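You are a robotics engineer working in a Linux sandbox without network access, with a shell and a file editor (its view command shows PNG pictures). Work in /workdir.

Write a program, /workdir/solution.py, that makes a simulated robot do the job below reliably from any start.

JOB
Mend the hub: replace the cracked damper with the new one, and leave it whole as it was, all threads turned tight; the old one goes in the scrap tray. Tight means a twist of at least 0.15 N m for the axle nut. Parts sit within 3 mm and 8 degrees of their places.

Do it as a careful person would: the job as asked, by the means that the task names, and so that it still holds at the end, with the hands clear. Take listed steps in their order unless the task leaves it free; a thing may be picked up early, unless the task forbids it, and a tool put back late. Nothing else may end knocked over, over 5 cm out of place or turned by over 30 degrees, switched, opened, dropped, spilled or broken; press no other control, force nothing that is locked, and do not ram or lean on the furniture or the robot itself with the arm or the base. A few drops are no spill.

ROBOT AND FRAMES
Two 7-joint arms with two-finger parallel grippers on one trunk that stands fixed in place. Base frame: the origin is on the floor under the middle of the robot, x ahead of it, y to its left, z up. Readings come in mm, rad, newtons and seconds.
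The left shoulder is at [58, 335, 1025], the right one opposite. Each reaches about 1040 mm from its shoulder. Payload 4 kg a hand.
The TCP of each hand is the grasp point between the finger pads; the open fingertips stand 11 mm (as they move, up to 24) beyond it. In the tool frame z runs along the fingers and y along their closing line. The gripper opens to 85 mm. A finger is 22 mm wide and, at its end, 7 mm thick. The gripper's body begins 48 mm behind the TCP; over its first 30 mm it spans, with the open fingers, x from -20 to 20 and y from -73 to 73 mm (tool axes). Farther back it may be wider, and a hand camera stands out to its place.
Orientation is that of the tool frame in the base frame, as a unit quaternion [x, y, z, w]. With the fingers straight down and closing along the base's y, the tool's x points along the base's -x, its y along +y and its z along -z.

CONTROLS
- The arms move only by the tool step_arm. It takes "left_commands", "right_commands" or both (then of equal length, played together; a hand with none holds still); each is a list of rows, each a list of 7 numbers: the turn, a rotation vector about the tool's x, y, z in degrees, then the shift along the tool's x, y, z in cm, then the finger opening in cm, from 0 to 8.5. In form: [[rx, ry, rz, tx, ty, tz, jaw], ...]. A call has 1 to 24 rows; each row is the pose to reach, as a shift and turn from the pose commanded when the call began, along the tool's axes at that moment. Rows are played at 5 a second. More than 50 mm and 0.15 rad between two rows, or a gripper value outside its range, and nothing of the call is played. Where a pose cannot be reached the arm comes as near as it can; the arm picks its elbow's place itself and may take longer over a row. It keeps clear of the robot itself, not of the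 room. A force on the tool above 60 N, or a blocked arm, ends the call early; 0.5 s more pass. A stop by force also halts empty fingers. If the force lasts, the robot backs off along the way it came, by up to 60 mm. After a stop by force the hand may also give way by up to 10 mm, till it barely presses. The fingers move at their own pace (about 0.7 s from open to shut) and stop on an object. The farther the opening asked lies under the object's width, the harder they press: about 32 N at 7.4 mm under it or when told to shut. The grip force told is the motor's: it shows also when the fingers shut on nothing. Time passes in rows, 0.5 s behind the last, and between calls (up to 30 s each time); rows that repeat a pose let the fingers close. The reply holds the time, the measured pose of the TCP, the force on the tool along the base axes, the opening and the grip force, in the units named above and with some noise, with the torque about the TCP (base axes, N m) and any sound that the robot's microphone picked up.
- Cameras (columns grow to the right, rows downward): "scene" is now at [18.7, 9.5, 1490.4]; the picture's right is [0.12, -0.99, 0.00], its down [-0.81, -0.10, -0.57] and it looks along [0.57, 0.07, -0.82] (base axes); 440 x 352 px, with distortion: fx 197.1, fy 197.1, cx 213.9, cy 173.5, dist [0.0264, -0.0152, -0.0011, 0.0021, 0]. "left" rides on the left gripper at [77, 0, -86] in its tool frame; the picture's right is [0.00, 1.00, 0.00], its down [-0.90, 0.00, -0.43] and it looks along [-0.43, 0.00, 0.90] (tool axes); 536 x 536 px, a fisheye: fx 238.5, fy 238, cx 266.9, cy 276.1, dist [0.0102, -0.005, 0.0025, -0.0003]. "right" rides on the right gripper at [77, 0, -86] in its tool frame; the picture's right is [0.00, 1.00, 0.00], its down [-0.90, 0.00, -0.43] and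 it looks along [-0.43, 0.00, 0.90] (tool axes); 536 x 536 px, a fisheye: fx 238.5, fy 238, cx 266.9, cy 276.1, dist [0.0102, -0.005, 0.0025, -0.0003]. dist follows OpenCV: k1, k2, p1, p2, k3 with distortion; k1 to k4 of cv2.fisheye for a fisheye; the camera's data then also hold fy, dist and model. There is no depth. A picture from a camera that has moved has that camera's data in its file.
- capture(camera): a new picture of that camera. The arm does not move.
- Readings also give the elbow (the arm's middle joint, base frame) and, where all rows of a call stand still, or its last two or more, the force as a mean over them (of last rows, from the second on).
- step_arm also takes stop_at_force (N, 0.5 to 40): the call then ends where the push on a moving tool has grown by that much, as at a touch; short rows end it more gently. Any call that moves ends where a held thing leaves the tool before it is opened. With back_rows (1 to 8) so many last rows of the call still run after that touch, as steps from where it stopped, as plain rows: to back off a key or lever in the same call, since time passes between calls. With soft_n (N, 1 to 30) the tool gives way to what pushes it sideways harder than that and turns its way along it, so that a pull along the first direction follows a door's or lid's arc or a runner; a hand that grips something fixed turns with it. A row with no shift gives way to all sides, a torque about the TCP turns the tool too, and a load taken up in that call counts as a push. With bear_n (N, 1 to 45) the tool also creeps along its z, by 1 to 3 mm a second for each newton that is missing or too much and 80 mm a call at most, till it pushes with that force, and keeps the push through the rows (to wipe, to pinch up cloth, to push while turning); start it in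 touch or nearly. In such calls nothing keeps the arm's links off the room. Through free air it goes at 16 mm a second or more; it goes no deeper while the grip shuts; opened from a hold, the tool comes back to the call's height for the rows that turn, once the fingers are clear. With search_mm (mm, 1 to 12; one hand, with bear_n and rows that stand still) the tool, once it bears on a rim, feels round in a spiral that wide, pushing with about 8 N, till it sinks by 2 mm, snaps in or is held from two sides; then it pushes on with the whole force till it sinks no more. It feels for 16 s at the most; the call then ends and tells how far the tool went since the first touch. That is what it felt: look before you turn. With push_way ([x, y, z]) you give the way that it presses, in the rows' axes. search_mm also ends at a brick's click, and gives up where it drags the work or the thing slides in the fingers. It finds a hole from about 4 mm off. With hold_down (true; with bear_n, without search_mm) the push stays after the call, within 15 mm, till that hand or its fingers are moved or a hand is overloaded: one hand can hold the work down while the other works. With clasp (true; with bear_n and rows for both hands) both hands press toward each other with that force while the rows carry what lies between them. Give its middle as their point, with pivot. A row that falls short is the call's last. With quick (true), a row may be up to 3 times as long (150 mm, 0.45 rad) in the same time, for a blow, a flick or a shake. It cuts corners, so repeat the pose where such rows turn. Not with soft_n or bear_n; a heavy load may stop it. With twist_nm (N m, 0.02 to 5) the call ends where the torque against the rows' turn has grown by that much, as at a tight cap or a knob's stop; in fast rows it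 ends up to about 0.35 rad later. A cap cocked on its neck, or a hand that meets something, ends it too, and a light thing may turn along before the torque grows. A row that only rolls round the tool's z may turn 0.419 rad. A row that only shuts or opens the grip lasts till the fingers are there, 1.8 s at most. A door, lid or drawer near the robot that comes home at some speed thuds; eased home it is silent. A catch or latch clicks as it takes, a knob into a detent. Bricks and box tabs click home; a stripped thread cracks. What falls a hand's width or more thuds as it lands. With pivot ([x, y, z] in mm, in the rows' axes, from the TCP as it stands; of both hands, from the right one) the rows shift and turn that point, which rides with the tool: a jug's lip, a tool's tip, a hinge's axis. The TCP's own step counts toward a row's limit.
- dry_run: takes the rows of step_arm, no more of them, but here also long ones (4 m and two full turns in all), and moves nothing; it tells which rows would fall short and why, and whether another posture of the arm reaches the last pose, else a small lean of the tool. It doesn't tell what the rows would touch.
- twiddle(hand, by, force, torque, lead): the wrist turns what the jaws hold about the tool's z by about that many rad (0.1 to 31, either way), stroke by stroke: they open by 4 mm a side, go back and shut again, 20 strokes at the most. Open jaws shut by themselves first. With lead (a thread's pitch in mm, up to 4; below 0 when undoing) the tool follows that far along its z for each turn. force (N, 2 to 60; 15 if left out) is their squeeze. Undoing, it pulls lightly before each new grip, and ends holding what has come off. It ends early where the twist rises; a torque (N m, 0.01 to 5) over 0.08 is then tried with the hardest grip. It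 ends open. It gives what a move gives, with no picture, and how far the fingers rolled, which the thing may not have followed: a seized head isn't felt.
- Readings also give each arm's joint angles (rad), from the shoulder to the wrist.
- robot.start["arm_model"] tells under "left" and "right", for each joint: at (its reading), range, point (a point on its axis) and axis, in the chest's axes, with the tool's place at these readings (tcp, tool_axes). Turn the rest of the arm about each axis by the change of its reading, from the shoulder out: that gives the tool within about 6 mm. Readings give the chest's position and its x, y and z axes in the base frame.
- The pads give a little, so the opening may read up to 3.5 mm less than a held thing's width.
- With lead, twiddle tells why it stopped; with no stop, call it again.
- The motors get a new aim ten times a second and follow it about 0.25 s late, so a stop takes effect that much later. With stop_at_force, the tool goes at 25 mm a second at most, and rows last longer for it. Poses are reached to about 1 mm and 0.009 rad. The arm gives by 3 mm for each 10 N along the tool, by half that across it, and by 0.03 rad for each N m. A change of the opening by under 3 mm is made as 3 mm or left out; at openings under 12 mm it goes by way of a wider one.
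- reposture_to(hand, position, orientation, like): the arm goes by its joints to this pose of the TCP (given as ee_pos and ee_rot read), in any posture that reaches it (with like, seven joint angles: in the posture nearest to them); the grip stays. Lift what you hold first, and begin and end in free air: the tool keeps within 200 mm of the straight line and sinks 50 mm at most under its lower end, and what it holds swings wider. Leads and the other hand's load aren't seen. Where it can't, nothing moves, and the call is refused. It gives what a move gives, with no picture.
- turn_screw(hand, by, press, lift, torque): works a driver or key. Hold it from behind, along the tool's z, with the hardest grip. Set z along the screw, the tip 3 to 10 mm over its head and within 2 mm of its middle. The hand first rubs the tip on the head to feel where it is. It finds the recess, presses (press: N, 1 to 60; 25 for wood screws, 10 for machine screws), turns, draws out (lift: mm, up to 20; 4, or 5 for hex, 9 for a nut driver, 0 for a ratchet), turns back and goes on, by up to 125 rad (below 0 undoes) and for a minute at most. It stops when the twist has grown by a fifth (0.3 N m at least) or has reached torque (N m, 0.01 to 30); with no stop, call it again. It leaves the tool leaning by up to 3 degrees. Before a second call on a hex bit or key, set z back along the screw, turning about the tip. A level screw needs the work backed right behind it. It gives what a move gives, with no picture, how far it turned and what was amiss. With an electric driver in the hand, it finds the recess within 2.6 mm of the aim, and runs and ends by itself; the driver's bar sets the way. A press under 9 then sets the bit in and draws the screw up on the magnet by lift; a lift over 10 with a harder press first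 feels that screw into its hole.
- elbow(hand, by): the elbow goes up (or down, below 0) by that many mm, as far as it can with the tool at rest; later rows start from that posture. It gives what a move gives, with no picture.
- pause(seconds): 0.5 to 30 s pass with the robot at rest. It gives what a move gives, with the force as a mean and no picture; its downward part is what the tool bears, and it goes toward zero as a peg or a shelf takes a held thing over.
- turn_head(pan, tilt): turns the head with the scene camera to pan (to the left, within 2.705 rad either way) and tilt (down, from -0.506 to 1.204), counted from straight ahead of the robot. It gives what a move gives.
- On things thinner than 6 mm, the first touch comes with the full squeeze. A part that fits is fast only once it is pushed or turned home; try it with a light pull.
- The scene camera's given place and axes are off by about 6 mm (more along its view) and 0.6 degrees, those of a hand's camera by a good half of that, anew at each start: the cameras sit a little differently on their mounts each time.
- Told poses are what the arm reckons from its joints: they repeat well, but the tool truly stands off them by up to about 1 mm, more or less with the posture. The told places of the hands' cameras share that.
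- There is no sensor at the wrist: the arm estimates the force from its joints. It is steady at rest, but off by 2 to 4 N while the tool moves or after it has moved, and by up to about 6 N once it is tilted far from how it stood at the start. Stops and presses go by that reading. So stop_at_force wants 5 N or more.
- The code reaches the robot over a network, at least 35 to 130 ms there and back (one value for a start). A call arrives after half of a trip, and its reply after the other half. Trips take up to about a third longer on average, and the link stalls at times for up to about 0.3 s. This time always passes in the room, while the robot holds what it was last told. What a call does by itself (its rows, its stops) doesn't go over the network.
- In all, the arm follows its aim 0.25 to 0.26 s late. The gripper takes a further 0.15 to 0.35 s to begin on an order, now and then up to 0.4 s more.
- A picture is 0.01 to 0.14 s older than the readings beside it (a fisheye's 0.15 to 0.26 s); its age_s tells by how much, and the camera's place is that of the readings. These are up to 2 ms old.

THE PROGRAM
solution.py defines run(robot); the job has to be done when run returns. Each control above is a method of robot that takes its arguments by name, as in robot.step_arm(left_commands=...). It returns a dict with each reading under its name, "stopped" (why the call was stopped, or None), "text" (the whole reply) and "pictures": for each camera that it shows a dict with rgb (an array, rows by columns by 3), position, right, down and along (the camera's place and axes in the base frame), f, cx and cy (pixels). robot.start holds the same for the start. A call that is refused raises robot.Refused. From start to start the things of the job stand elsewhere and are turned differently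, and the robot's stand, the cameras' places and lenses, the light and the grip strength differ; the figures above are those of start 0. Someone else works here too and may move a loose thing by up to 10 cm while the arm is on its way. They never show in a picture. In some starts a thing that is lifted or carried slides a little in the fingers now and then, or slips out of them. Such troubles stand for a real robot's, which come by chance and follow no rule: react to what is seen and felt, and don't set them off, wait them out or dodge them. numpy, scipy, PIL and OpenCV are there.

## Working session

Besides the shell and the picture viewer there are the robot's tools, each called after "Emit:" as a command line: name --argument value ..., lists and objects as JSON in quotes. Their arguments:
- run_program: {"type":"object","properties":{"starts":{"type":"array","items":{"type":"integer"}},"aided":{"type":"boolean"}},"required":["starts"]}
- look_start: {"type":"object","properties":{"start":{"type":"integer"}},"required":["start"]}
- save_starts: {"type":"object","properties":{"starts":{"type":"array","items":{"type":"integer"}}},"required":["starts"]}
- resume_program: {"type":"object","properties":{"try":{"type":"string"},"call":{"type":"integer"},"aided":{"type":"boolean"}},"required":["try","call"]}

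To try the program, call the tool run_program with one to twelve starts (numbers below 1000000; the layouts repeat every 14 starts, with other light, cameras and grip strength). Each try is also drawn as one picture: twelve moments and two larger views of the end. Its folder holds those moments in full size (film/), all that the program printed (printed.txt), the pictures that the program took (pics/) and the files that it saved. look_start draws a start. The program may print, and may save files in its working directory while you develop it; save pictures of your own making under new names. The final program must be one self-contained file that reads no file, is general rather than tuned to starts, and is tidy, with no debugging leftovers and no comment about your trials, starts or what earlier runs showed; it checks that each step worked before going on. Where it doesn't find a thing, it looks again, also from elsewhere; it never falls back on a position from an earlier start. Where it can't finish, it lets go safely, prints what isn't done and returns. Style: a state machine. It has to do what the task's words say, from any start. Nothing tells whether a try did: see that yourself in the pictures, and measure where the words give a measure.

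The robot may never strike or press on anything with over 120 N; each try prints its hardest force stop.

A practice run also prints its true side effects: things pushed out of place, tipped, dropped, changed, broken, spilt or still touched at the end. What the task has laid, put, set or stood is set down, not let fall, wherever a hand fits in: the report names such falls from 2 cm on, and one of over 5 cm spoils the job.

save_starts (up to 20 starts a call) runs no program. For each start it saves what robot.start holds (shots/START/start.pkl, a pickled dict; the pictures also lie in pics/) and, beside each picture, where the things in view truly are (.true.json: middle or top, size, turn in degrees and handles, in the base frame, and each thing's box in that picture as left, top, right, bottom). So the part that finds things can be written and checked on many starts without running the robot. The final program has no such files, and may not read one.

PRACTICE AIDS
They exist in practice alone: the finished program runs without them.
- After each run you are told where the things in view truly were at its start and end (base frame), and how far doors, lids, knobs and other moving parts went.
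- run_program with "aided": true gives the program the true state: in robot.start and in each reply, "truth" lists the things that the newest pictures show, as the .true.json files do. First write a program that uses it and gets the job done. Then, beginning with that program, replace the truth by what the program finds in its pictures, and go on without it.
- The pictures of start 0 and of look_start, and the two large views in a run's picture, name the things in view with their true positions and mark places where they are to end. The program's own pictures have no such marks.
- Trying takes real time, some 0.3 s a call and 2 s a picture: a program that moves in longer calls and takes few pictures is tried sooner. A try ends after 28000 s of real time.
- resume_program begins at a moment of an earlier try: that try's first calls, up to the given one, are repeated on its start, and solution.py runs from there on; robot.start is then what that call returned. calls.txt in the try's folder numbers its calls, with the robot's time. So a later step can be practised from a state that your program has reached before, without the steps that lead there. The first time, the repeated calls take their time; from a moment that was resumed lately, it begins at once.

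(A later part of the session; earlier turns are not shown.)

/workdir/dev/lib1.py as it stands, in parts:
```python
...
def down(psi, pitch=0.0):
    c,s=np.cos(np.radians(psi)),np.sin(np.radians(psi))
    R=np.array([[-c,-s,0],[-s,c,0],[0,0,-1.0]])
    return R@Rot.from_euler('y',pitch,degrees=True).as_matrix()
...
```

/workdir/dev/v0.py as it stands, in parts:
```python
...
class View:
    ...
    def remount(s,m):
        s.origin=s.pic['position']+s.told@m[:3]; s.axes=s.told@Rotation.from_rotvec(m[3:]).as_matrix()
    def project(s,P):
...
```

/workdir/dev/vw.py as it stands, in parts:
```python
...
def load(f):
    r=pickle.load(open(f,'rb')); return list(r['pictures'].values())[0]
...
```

View /workdir/dev/o.png

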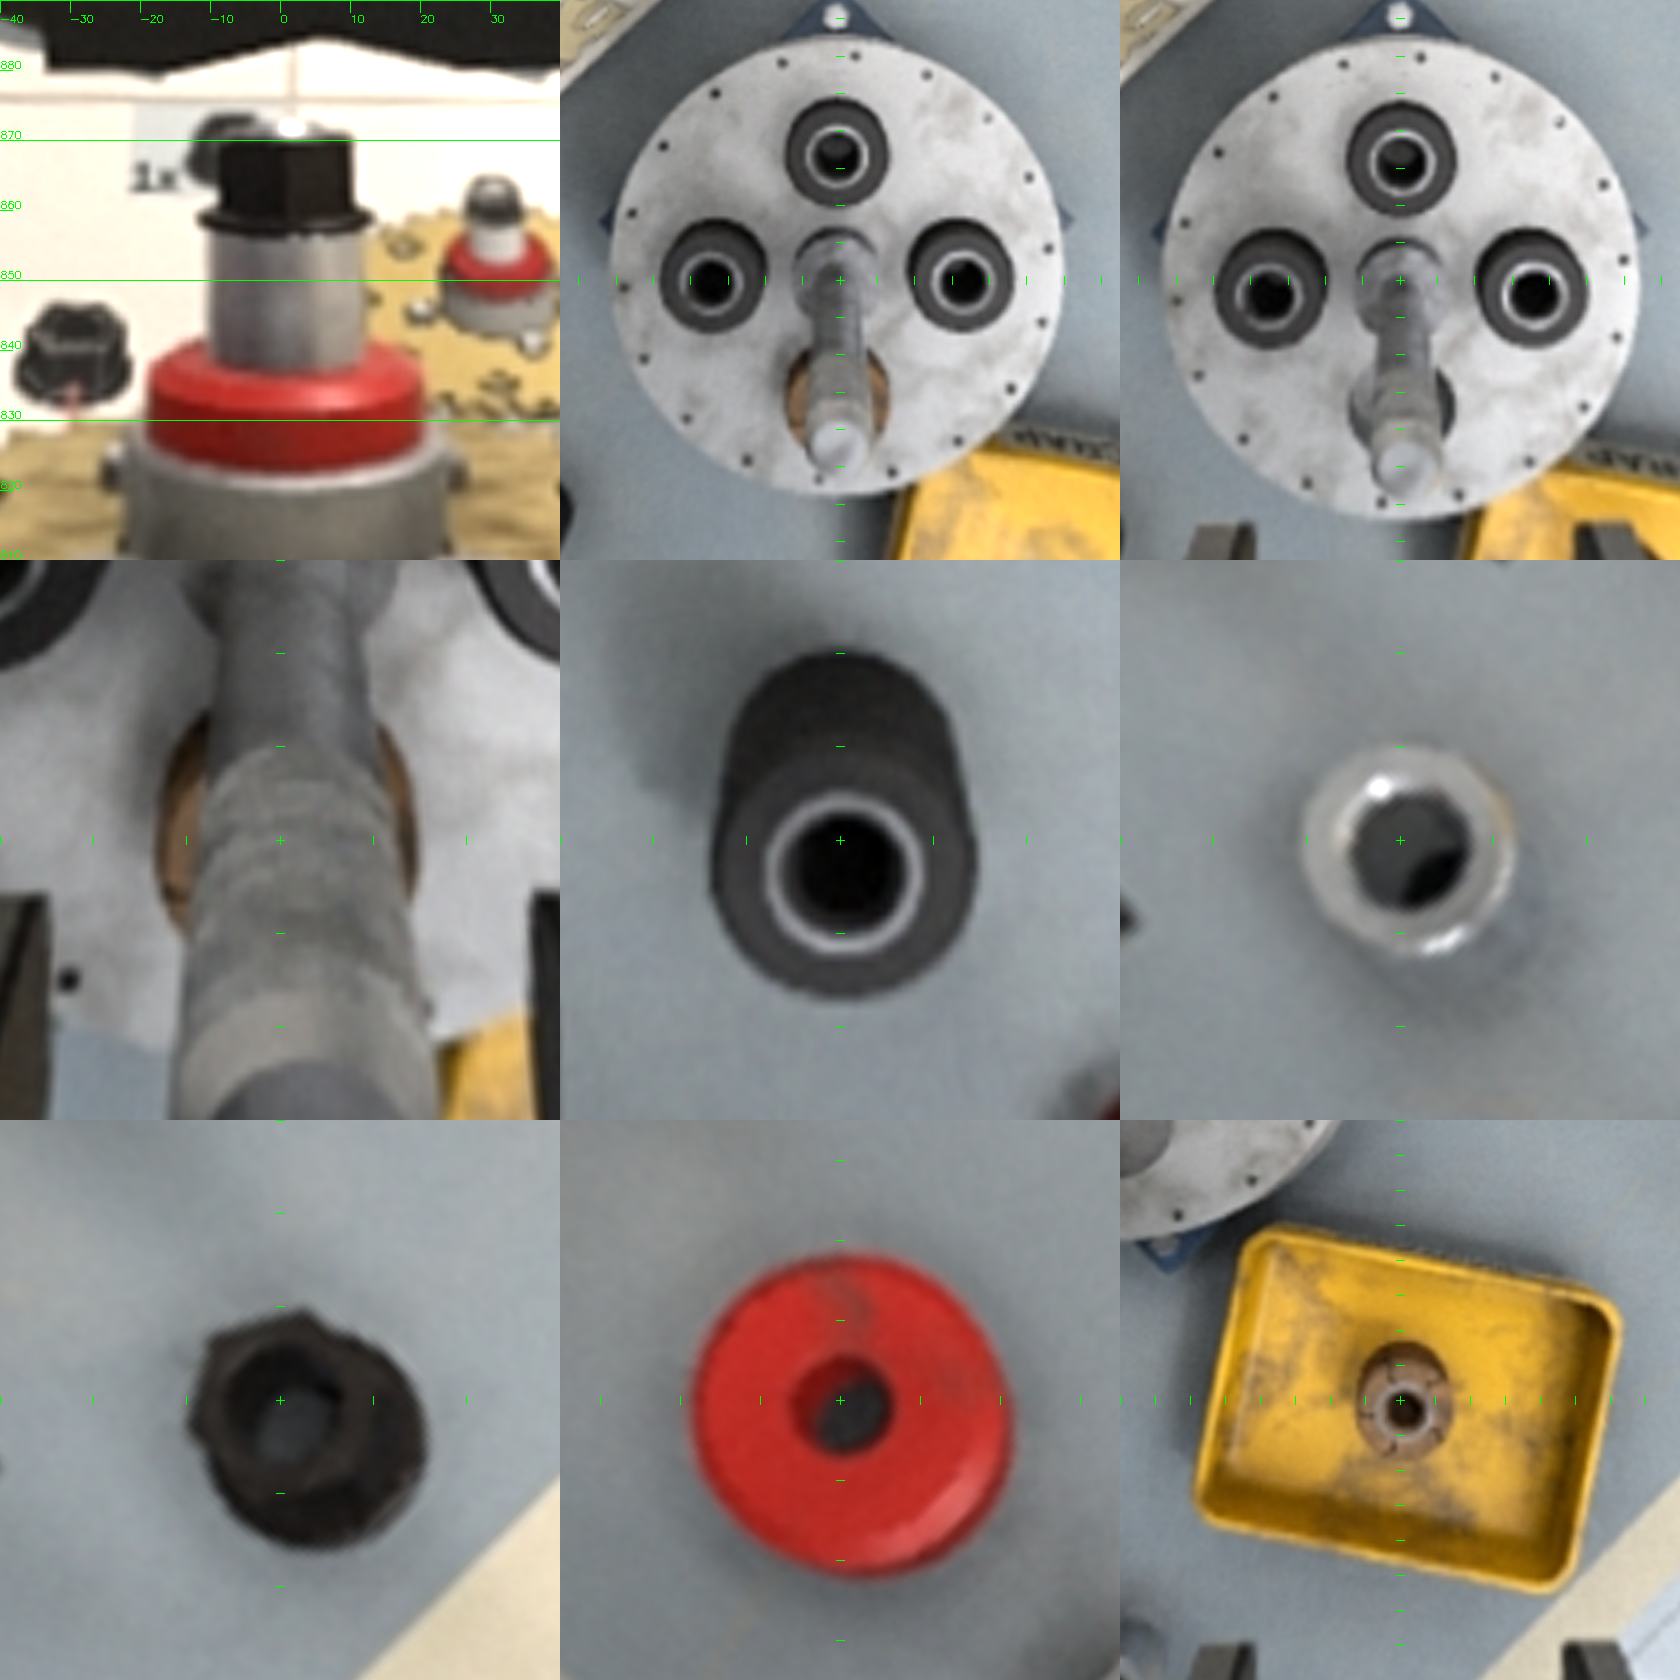

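```bash
cd /workdir; cat > dev/p1_model.py <<'E'
"""Mend the hub: strip it, swap the cracked damper, rebuild it and tighten the nut.

Lengths are in mm and angles in degrees, in the base frame. A heading ("yaw") of a
hand is the level direction in which its camera looks while the fingers point down.
"""
from dataclasses import dataclass

import cv2
import numpy as np
from scipy.optimize import least_squares
from scipy.spatial.transform import Rotation

UP = np.array([0.0, 0.0, 1.0])

# Build of the hub; heights count from the bench top.
BENCH_GUESS = 740.0     # a usual bench height, to aim the first look; it is then measured
AXLE_TOP = 132.5
HUB_RADIUS, HUB_FACE, FOOT_HALF = 62.0, 51.0, 57.0
POCKET_RING = 33.0      # the dampers, and the carrier's pins and bolts, stand on this circle
PLATE_TOP = 72.5        # upper face of the sprocket
HOLE_RING, HOLE_RADIUS = 54.3, 6.75
HOLE_ANGLES = 22.5 + 45.0 * np.arange(8)
THREAD_PITCH, THREAD_LENGTH = 1.25, 7.6
NUT_TORQUE = 0.4        # N m; the job asks for 0.15 at least
TRAY_HALF, TRAY_RIM, TRAY_FLOOR = np.array([54.0, 41.5]), 26.0, 4.0
LEAFLET_LEAN = 0.45     # it leans away by this much for each mm of height


@dataclass(frozen=True)
class Part:
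    name: str
    body: tuple     # stacked cylinders (radius, bottom, top), from the part's foot
    rings: tuple    # radii of the circles that show on its top
    colour: str
    seat: float     # height of its foot when it is fitted
    hang: float     # how far its foot hangs under the TCP in a good grip
    width: float    # what the jaws read when they hold it
    opening: float  # the jaws' opening to come down round it

    @property
    def radius(self):
        return max(r for r, _, _ in self.body)

    @property
    def height(self):
        return self.body[-1][2]


NUT = Part("axle nut", ((13, 0, 2), (10.2, 2, 13)), (6,), "dark", 119.0, 28.0, 18.8, 38)
SPACER = Part("axle spacer", ((11.5, 0, 18.6),), (6.5,), "steel", 100.4, 27.5, 22.9, 40)
SHIELD = Part("dust shield", ((20, 0, 9.5),), (6.5,), "red", 90.0, 24.8, 39.6, 56)
CARRIER = Part("sprocket carrier", ((71, 18, 24.5), (23, 24.5, 42)), (6.5,), "steel", 48.0, 50.0, 46.1, 60)
OLD = Part("cracked damper", ((14, 0, 24),), (6.5, 8.3), "brown", 38.0, 38.5, 24.9, 42)
NEW = Part("new damper", ((14, 0, 24),), (6.5, 8.3), "dark", 38.0, 38.5, 24.9, 42)
STACK = (CARRIER, SHIELD, SPACER, NUT)
CARRIER_PLATE = PLATE_TOP - CARRIER.seat


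class Trouble(Exception):
    """A step did not work; the job looks at where things are and goes on."""


# ---------------------------------------------------------------- geometry

def wrap(angle, period=360.0):
    return (angle + period / 2) % period - period / 2


def heading(angle):
    a = np.radians(angle)
    return np.stack([np.cos(a), np.sin(a), np.zeros_like(a)], -1)


def bearing(vector):
    return float(np.degrees(np.arctan2(vector[1], vector[0])))


def at_height(point, z):
    return np.array([point[0], point[1], z], float)


def level_distance(a, b):
    return np.linalg.norm((np.asarray(a) - b)[..., :2], axis=-1)


def frame(yaw):
    """Axes (as columns) of a frame turned by yaw about the vertical."""
    return np.column_stack([heading(yaw), heading(yaw + 90.0), UP])


def grid(xs, ys, zs=(0.0,)):
    return np.stack(np.meshgrid(xs, ys, zs, indexing="ij"), -1).reshape(-1, 3).astype(float)


def box_distance(points, centre, yaw, half):
    """Level distance from points to a rectangle, below zero inside it."""
    over = np.abs((points - centre) @ frame(yaw))[..., :2] - half
    return np.linalg.norm(np.maximum(over, 0), axis=-1) + np.minimum(over.max(-1), 0)


def circle(centre, radius, count=32):
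    """Points on a level circle, and its tangents there."""
    angles = np.arange(count) * 360.0 / count
    return centre + radius * heading(angles), heading(angles + 90.0)


def hidden(points, eye, body, foot=np.zeros(3)):
    """Which points a stack of upright cylinders hides from the eye."""
    points = points - foot
    ray = eye - foot - points
    rise = np.where(np.abs(ray[..., 2]) < 1e-6, 1e-6, ray[..., 2])
    nearest = -(points[..., :2] * ray[..., :2]).sum(-1) / ((ray[..., :2] ** 2).sum(-1) + 1e-9)
    result = np.zeros(points.shape[:-1], bool)
    for radius, bottom, top in body:
        ends = np.clip([(z - points[..., 2]) / rise for z in (bottom + 0.05, top - 0.05)], 0, 1)
        low, high = ends.min(0), ends.max(0)
        closest = points + np.clip(nearest, low, high)[..., None] * ray
        result |= (high > low) & (np.linalg.norm(closest[..., :2], axis=-1) < radius - 0.3)
    return result


def outline(part, foot, eye, axes=np.eye(3)):
    """The edges of a round part that the eye can see: points and tangents."""
    local = (eye - foot) @ axes
    edges = [circle(part.height * UP, r, 20) for r in part.rings]
    for radius, bottom, top in part.body:
        edges += [circle(top * UP, radius), circle(bottom * UP, radius)]
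        away = np.hypot(local[0], local[1])
        if away > radius:
            swing = np.degrees(np.arccos(radius / away))
            heights = np.arange(bottom + 2.0, top, 4.0)[:, None] * UP
            for side in (-swing, swing):
                edges.append((heights + radius * heading(bearing(local) + side), np.tile(UP, (len(heights), 1))))
    points, tangents = (np.vstack(e) for e in zip(*edges))
    seen = ~hidden(points, local, part.body)
    return foot + points[seen] @ axes.T, tangents[seen] @ axes.T


E
cat > dev/p2_vision.py <<'E'
# ---------------------------------------------------------------- pictures

class View:
    """A picture with its camera's model. `mount` corrects the camera's told place and axes."""

    def __init__(self, picture, mount=np.zeros(6), clear=0.05):
        self.picture = picture
        self.clear = clear      # rays that dip more than this toward the fingers are blocked
        self.told = np.column_stack([picture["right"], picture["down"], picture["along"]])
        self.remount(mount)
        self.rgb = picture["rgb"].astype(np.float32)
        soft = cv2.GaussianBlur(self.rgb, (0, 0), 0.7)
        self.slope_x = cv2.Sobel(soft, -1, 1, 0, scale=1 / 8)
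        self.slope_y = cv2.Sobel(soft, -1, 0, 1, scale=1 / 8)

    def remount(self, mount):
        self.eye = np.asarray(self.picture["position"]) + self.told @ mount[:3]
        self.axes = self.told @ Rotation.from_rotvec(mount[3:]).as_matrix()

    def project(self, points):
        c, d = self.picture, self.picture["dist"]
        x, y, z = np.moveaxis((points - self.eye) @ self.axes, -1, 0)
        if c["model"] == "fisheye":
            r = np.hypot(x, y) + 1e-9
            theta = np.arctan2(r, z)
            q = theta * theta
            k = theta * (1 + q * (d[0] + q * (d[1] + q * (d[2] + q * d[3])))) / r
            x, y = k * x, k * y
        else:
            x, y = x / np.maximum(z, 1), y / np.maximum(z, 1)
            q = np.minimum(x * x + y * y, 2.5)
            k = 1 + q * (d[0] + q * (d[1] + q * d[4]))
            x, y = (x * k + 2 * d[2] * x * y + d[3] * (q + 2 * x * x),
                    y * k + d[2] * (q + 2 * y * y) + 2 * d[3] * x * y)
        return np.stack([c["cx"] + c["f"] * x, c["cy"] + c["fy"] * y], -1)

    def sample(self, image, points):
        pixels = self.project(points).astype(np.float32)
        if pixels.ndim == 2:
            return cv2.remap(image, pixels[None], None, cv2.INTER_LINEAR)[0]
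        return cv2.remap(image, pixels, None, cv2.INTER_LINEAR)

    def colours(self, points):
        """Brightness, redness and yellowness at these points, as logarithms."""
        red, green, blue = np.moveaxis(np.log(self.sample(self.rgb, points) + 8), -1, 0)
        return np.stack([green, red - green, green - blue], -1)

    def sharpness(self, points):
        x, y = self.sample(self.slope_x, points), self.sample(self.slope_y, points)
        return np.sqrt((x * x + y * y).mean(-1))

    def covers(self, points):
        """Which points lie in a hand camera's field, clear of the hand and its load."""
        local = (points - self.eye) @ self.axes
        ahead = local[..., 2]
        return (ahead > 0.5 * np.linalg.norm(local, axis=-1)) & (local[..., 1] < self.clear * ahead)

    def edge_score(self, points, tangents, shifts):
        """For each shift, how well the picture's edges follow the shifted outline (0 to 1)."""
        along = self.project(points + 0.2 * tangents) - self.project(points)
        along = (along / (np.linalg.norm(along, axis=1, keepdims=True) + 1e-9)).astype(np.float32)
        pixels = self.project(shifts[:, None] + points).astype(np.float32)
        across = (cv2.remap(self.slope_x, pixels, None, cv2.INTER_LINEAR) * along[:, 1:]
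                  - cv2.remap(self.slope_y, pixels, None, cv2.INTER_LINEAR) * along[:, :1])
        strength = np.sqrt((across * across).mean(-1))
        return (strength / (strength + 12.0)).mean(1)


def best_shift(score, span, axes=np.eye(3), steps=(1.0, 0.2)):
    """The shift within +-span along the axes that scores best, and its score."""
    shift, span = np.zeros(3), np.array(span, float)
    for step in steps:
        counts = np.ceil(span / step)
        shifts = shift + grid(*(np.arange(-n, n + 1) * step for n in counts)) @ axes.T
        scores = score(shifts)
        shift, span = shifts[scores.argmax()], np.minimum(span, step)
    return shift, float(scores.max())


def fit_part(view, part, foot, span, axes=np.eye(3)):
    """Where an upright part's foot is, searched round `foot`, and how well it fits."""
    points, tangents = outline(part, foot, view.eye)
    shift, score = best_shift(lambda s: view.edge_score(points, tangents, s), span, axes)
    return foot + shift, score


def colour_of(view, part, foot, white):
    """Name the colour of a part's top; `white` is the colour of the mat."""
    radius = (part.body[-1][0] + max(part.rings)) / 2
    light, red, _ = np.median(view.colours(circle(foot + part.height * UP, radius)[0]), 0) - white
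    if red > 0.6:
        return "red"
    if red > 0.24 and light > -1.2:
        return "brown"
    return "dark" if light < -0.45 else "steel"


def hub_candidates(views):
    """Places where the pictures show a golden disc with a red cap, the best first."""
    step = 5
    xs, ys = np.arange(100, 950, step), np.arange(-1000, 1000, step)
    plane = grid(xs, ys, [BENCH_GUESS + PLATE_TOP]).reshape(len(xs), len(ys), 3)
    reach = np.hypot(*np.meshgrid(*[np.arange(-20, 21) * step] * 2))

    def mean_over(image, inner, outer):
        mask = ((reach >= inner) & (reach < outer)).astype(np.float32)
        return cv2.filter2D(image.astype(np.float32), -1, mask / mask.sum())

    total = 0.0
    for view in views:
        _, red, yellow = np.moveaxis(view.colours(plane), -1, 0)
        gold = np.clip((yellow - 0.15) / 0.15, 0, 1) * np.clip((0.8 - yellow) / 0.2, 0, 1) * (red < 0.35)
        _, red, yellow = np.moveaxis(view.colours(plane + 25 * UP), -1, 0)
        cap = mean_over(np.clip((red - yellow - 0.15) / 0.25, 0, 1), 0, 25)
        disc = mean_over(gold, 35, 68) - mean_over(gold, 80, 100)
        total = total + np.maximum(disc, 0) * (0.3 + np.minimum(4 * cap, 1))
    total = cv2.GaussianBlur(total, (0, 0), 1)
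    found = []
    for _ in range(2):
        i, j = np.unravel_index(total.argmax(), total.shape)
        if total[i, j] > 0.6:
            found.append(plane[i, j])
        cv2.circle(total, (int(j), int(i)), 16, 0, -1)
    return found


def hole_centres(centre, yaw, axes=np.eye(3)):
    return centre + HOLE_RING * heading(HOLE_ANGLES + yaw) @ axes.T


def fit_sprocket(view, centre, span, yaws, holes=slice(None)):
    """Middle of the sprocket's upper face, its yaw and the score, from its ring of holes."""
    def attempt(middle, yaw, reach, steps):
        rims = [circle(c, HOLE_RADIUS, 16) for c in hole_centres(middle, yaw)[holes]]
        points, tangents = (np.vstack(e) for e in zip(*rims))
        shift, score = best_shift(lambda s: view.edge_score(points, tangents, s), reach, steps=steps)
        return score, yaw, middle + shift

    _, yaw, centre = max((attempt(centre, y, span, (2.0,)) for y in yaws), key=lambda a: a[0])
    for turns, reach, step in ((np.arange(-2, 2.1, 1), 2.0, 0.7), (np.arange(-0.6, 0.7, 0.3), 0.6, 0.2)):
        reach = reach * (np.array(span) > 0)
        score, yaw, centre = max((attempt(centre, yaw + t, reach, (step,)) for t in turns), key=lambda a: a[0])
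    return centre, yaw, score


def bolt_yaw(view, centre, yaw):
    """The holes repeat each 45 degrees; choose the yaw that has the grey bolts on its diagonals."""
    def yellowness(y):
        heads = centre + 4 * UP + POCKET_RING * heading(y + 45.0 + 90.0 * np.arange(4))
        return np.sort([np.median(view.colours(circle(h, 2.5, 8)[0])[:, 2]) for h in heads])[:3].mean()
    return min((yaw, yaw + 45.0), key=yellowness)


def sight_holes(view, centre, yaw):
    """Pixels of those of the fitted carrier's holes that show clearly: (view, index, pixel)."""
    stack = ((23, 0, 28), (13, 28, 60))
    sightings = []
    for index, hole in enumerate(hole_centres(centre, yaw)):
        points, tangents = circle(hole, HOLE_RADIUS)
        if hidden(points, view.eye, stack, centre).mean() < 0.1:
            shift, score = best_shift(lambda s: view.edge_score(points, tangents, s), (2, 2, 0), steps=(0.5, 0.1))
            if score > 0.3:
                sightings.append((view, index, view.project(hole + shift)))
    return sightings


def calibrate(sightings, centre, yaw, height_doubt):
    """Solve for the camera's mount and the sprocket's pose together."""
    views = {view for view, _, _ in sightings}

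    def misfit(x):
        for view in views:
            view.remount(x[:6])
        holes = hole_centres(x[6:9], x[9])
        errors = [(view.project(holes[i]) - pixel) / 0.4 for view, i, pixel in sightings]
        return np.concatenate(errors + [x[:3] / 6.0, x[3:6] / 0.006, [(x[8] - centre[2]) / height_doubt]])

    x = least_squares(misfit, np.r_[np.zeros(6), centre, yaw], loss="soft_l1", x_scale="jac").x
    return x[:6], x[6:9], x[9], 0.4 * float(np.median(np.abs(misfit(x))))


def rectangle(centre, yaw, half):
    """Points along the sides of a level rectangle, leaving out its round corners."""
    share = np.linspace(-0.8, 0.8, 12)
    ends = grid([-half[0], half[0]], share * half[1])
    sides = grid(share * half[0], [-half[1], half[1]])
    tangents = np.repeat(heading(np.array([yaw + 90.0, yaw])), len(ends), axis=0)
    return centre + np.vstack([ends, sides]) @ frame(yaw).T, tangents


E
cat > dev/p3_arm.py <<'E'
# ---------------------------------------------------------------- one arm

class Dropped(Trouble):
    """The held part is no longer in the fingers."""


def pointing_down(yaw):
    return np.column_stack([-heading(yaw), heading(yaw + 90.0), -UP])


class Arm:
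    """Moves one hand to poses in the base frame, and keeps count of the pose commanded."""

    def __init__(self, robot, hand):
        self.robot, self.hand = robot, hand
        self.reading = robot.start
        self.mount = np.zeros(6)
        model = robot.start["arm_model"][hand]
        joints = np.array(model["point"])
        self.shoulder = np.array(robot.start["chest position"]) + joints[1]
        self.length = np.linalg.norm(joints[3] - joints[1]) + np.linalg.norm(joints[5] - joints[3]) - 6.0
        self.tool_length = np.linalg.norm(model["tcp"] - joints[5])
        self.wrist_sense = np.sign(np.dot(model["axis"][6], UP))
        self.jaw = min(self.width, 85.0)
        self.resync()

    def read(self, name):
        return np.array(self.reading[f"{self.hand}_{name}"], float)

    @property
    def position(self):
        return self.read("ee_pos")

    @property
    def axes(self):
        return Rotation.from_quat(self.read("ee_rot")).as_matrix()

    @property
    def width(self):
        return float(self.read("gripper_width"))

    @property
    def yaw(self):
        return bearing(self.aim_axes[:, 1]) - 90.0

    def resync(self):
        self.aim, self.aim_axes, self.doubt = self.position, self.axes, 1.0

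    def refine_aim(self):
        """In free air the readings scatter round the commanded pose; average them into it."""
        if np.linalg.norm(self.position - self.aim) > 4.0:
            self.resync()
            return
        gain = self.doubt / (self.doubt + 1)
        self.doubt = self.doubt * (1 - gain) + 0.01
        turn = Rotation.from_matrix(self.aim_axes.T @ self.axes).as_rotvec()
        self.aim = self.aim + gain * (self.position - self.aim)
        self.aim_axes = self.aim_axes @ Rotation.from_rotvec(gain * turn).as_matrix()

    def reach_at(self, z):
        """How far out from the shoulder the hand gets at this height, fingers down."""
        return np.sqrt(max(self.length ** 2 - (z + self.tool_length - self.shoulder[2]) ** 2, 0.0))

    def reaches(self, point):
        return level_distance(point, self.shoulder) <= self.reach_at(point[2])

    def within_reach(self, point):
        out = at_height(point - self.shoulder, 0.0)
        return point - out * max(0.0, 1 - self.reach_at(point[2]) / np.linalg.norm(out))

    def wrist_angle(self, point, yaw):
        """About where the last joint would stand at that pose, if it turned there directly."""
        swing = wrap(bearing(point - self.shoulder) - bearing(self.aim - self.shoulder))
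        return np.degrees(self.read("joint angles")[6]) + self.wrist_sense * (wrap(yaw - self.yaw) - swing)

    def easiest(self, point, yaws):
        return min(yaws, key=lambda yaw: abs(wrap(self.wrist_angle(point, yaw))))

    def yaw_for_wrist(self, point, angle=0.0):
        return self.yaw + self.wrist_sense * (angle - self.wrist_angle(point, self.yaw))

    def call(self, control, **arguments):
        try:
            self.reading = getattr(self.robot, control)(**arguments)
        except self.robot.Refused as refusal:
            raise Trouble(f"{control} was refused: {refusal}") from refusal
        return self.reading["stopped"] or ""

    def play(self, poses, **options):
        """Go through (point, axes) poses; the answer says why it stopped early, if it did."""
        for first in range(0, len(poses), 24):
            batch = poses[first:first + 24]
            rows = [[*Rotation.from_matrix(self.aim_axes.T @ axes).as_rotvec(degrees=True).tolist(),
                     *(self.aim_axes.T @ (point - self.aim) / 10).tolist(), self.jaw / 10]
                    for point, axes in batch]
            stop = self.call("step_arm", **{f"{self.hand}_commands": rows}, **options)
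            self.aim, self.aim_axes = batch[-1]
            if "out of reach" in self.reading["text"]:
                self.resync()
                raise Trouble(f"the {self.hand} arm fell short")
            if stop:
                return stop
        return ""

    def move(self, point=None, yaw=None, jaw=None, step=35.0):
        """A straight move through free air; the wrist turns the way that its range allows."""
        point = self.aim if point is None else point
        yaw = self.yaw if yaw is None else yaw
        self.jaw = self.jaw if jaw is None else jaw
        wrist = self.wrist_angle(point, yaw)
        turn = wrap(yaw - self.yaw)
        if abs(turn) > 1.0:
            turn += self.wrist_sense * (wrap(wrist) - wrist)
        count = int(np.ceil(max(1.0, np.linalg.norm(point - self.aim) / step, abs(turn) / 7.0)))
        poses = [(self.aim + share * (point - self.aim), pointing_down(self.yaw + share * turn))
                 for share in np.arange(1, count + 1) / count]
        stop = self.play(poses + poses[-1:])
        if stop:
            self.resync()
            raise Trouble(stop)
        self.refine_aim()

    def feel_down(self, z, step=1.5):
        """Sink toward height z until something bears the hand; the height it came to."""
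        target, previous = at_height(self.aim, z), np.inf
        for _ in range(4):
            count = int(np.ceil(max(1.0, (self.aim[2] - z) / step)))
            poses = [(self.aim + share * (target - self.aim), self.aim_axes)
                     for share in np.arange(1, count + 1) / count]
            stop = self.play(poses + poses[-1:], stop_at_force=6.0)
            height = self.position[2]
            if not stop:
                break
            self.aim, self.doubt = at_height(target, height), max(self.doubt, 0.2)
            if "as much as was asked" not in stop:
                self.resync()
                raise Trouble(stop)
            if previous - height < 0.6:
                break
            previous = height
        return self.position[2]

    def feel_for_hole(self, radius):
        """Press lightly and spiral until what is held sinks."""
        self.play([(self.aim, self.aim_axes)] * 2, bear_n=8.0, search_mm=radius)
        self.resync()
        return self.position[2]

    def set_jaws(self, opening):
        self.jaw = opening
        self.play([(self.aim, self.aim_axes)])

    def twiddle(self, sense, torque):
        """One round of turning the nut: why it stopped, and the turns that the fingers made."""
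        stop = self.call("twiddle", hand=self.hand, by=31.0 * sense, force=25.0, torque=torque,
                         lead=THREAD_PITCH * sense)
        self.resync()
        self.jaw = 0.0 if self.read("grip_force") > 5.0 else self.width
        return stop, abs(float(self.reading.get("fingers rolled", 0.0))) / (2 * np.pi)

    def look(self, clear=0.05):
        return View(self.robot.capture(camera=self.hand)["pictures"][self.hand], self.mount, clear)


E
python3 - <<'E'
import pickle
d=pickle.load(open('shots/11/start.pkl','rb'))
for h in ('left','right'): print(d['arm_model'][h]['axis'][6],d['arm_model'][h]['tool_axes'],d['arm_model'][h]['point'][1], d[h+'_joint angles'],d[h+'_ee_rot'])
for s in range(14):
    d=pickle.load(open(f'shots/{s}/start.pkl','rb')); print(s,d['left_joint angles'][2::4],d['right_joint angles'][2::4],d['left_ee_rot'],d['right_ee_rot'])
E
```

```text
[0.0011, -0.0013, -1.0] [[-1.0, -0.0001, -0.0011], [-0.0001, 1.0, -0.0013], [0.0011, -0.0013, -1.0]] [59.2, 335.3, 0.0] [-0.147, 0.099, 0.49, 1.428, -0.049, 1.625, -2.51] [0.0, 1.0, -0.001, 0.001]
[-0.0008, -0.0023, 1.0] [[-1.0, -0.0041, -0.0008], [-0.0041, 1.0, 0.0023], [0.0008, 0.0023, -1.0]] [64.0, -333.6, 0.0] [0.845, 0.4, -0.007, 1.131, 0.002, 1.609, 2.295] [-0.002, 1.0, 0.001, 0.0]
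0 [-0.75, 2.686] [-0.017, 2.527] [0.001, 1.0, 0.0, 0.001] [0.0, 1.0, 0.0, 0.0]
1 [-0.178, 2.871] [-0.709, 2.531] [-0.001, 1.0, 0.0, -0.001] [0.0, 1.0, 0.0, 0.0]
2 [-0.93, 2.567] [-0.552, 2.552] [0.0, 1.0, -0.001, 0.001] [0.0, 1.0, -0.001, 0.0]
3 [1.271, 2.271] [-0.387, 2.487] [0.001, 1.0, 0.0, 0.0] [0.0, 1.0, 0.0, 0.0]
4 [-0.499, 2.503] [-1.566, 2.428] [0.0, 1.0, 0.0, 0.0] [0.001, 1.0, 0.001, 0.001]
5 [0.017, 2.473] [1.185, 2.321] [0.0, 1.0, 0.0, 0.0] [0.001, 1.0, 0.0, 0.001]
6 [-0.642, 2.484] [-0.607, 2.615] [0.001, 1.0, 0.001, 0.0] [0.0, 1.0, 0.0, 0.0]
7 [-0.536, 2.548] [-0.993, 2.58] [0.0, 1.0, 0.0, 0.0] [0.0, 1.0, 0.0, 0.0]
8 [-0.3, 2.421] [-0.941, 2.658] [0.0, 1.0, 0.0, 0.0] [0.0, 1.0, 0.0, 0.0]
9 [-0.36, 2.522] [-0.714, 2.686] [0.001, 1.0, 0.0, 0.0] [0.0, 1.0, 0.001, 0.0]
10 [-0.468, 2.531] [-0.716, 2.592] [0.0, 1.0, 0.0, 0.001] [0.001, 1.0, 0.0, 0.0]
11 [0.49, -2.51] [-0.007, 2.295] [0.0, 1.0, -0.001, 0.001] [-0.002, 1.0, 0.001, 0.0]
12 [-1.686, 2.248] [-0.801, 2.447] [0.0, 1.0, 0.0, 0.0] [0.0, 1.0, 0.0, 0.0]
13 [-0.414, 2.601] [-1.171, 2.566] [0.002, 1.0, 0.001, 0.0] [0.0, 1.0, 0.0, 0.0]
```

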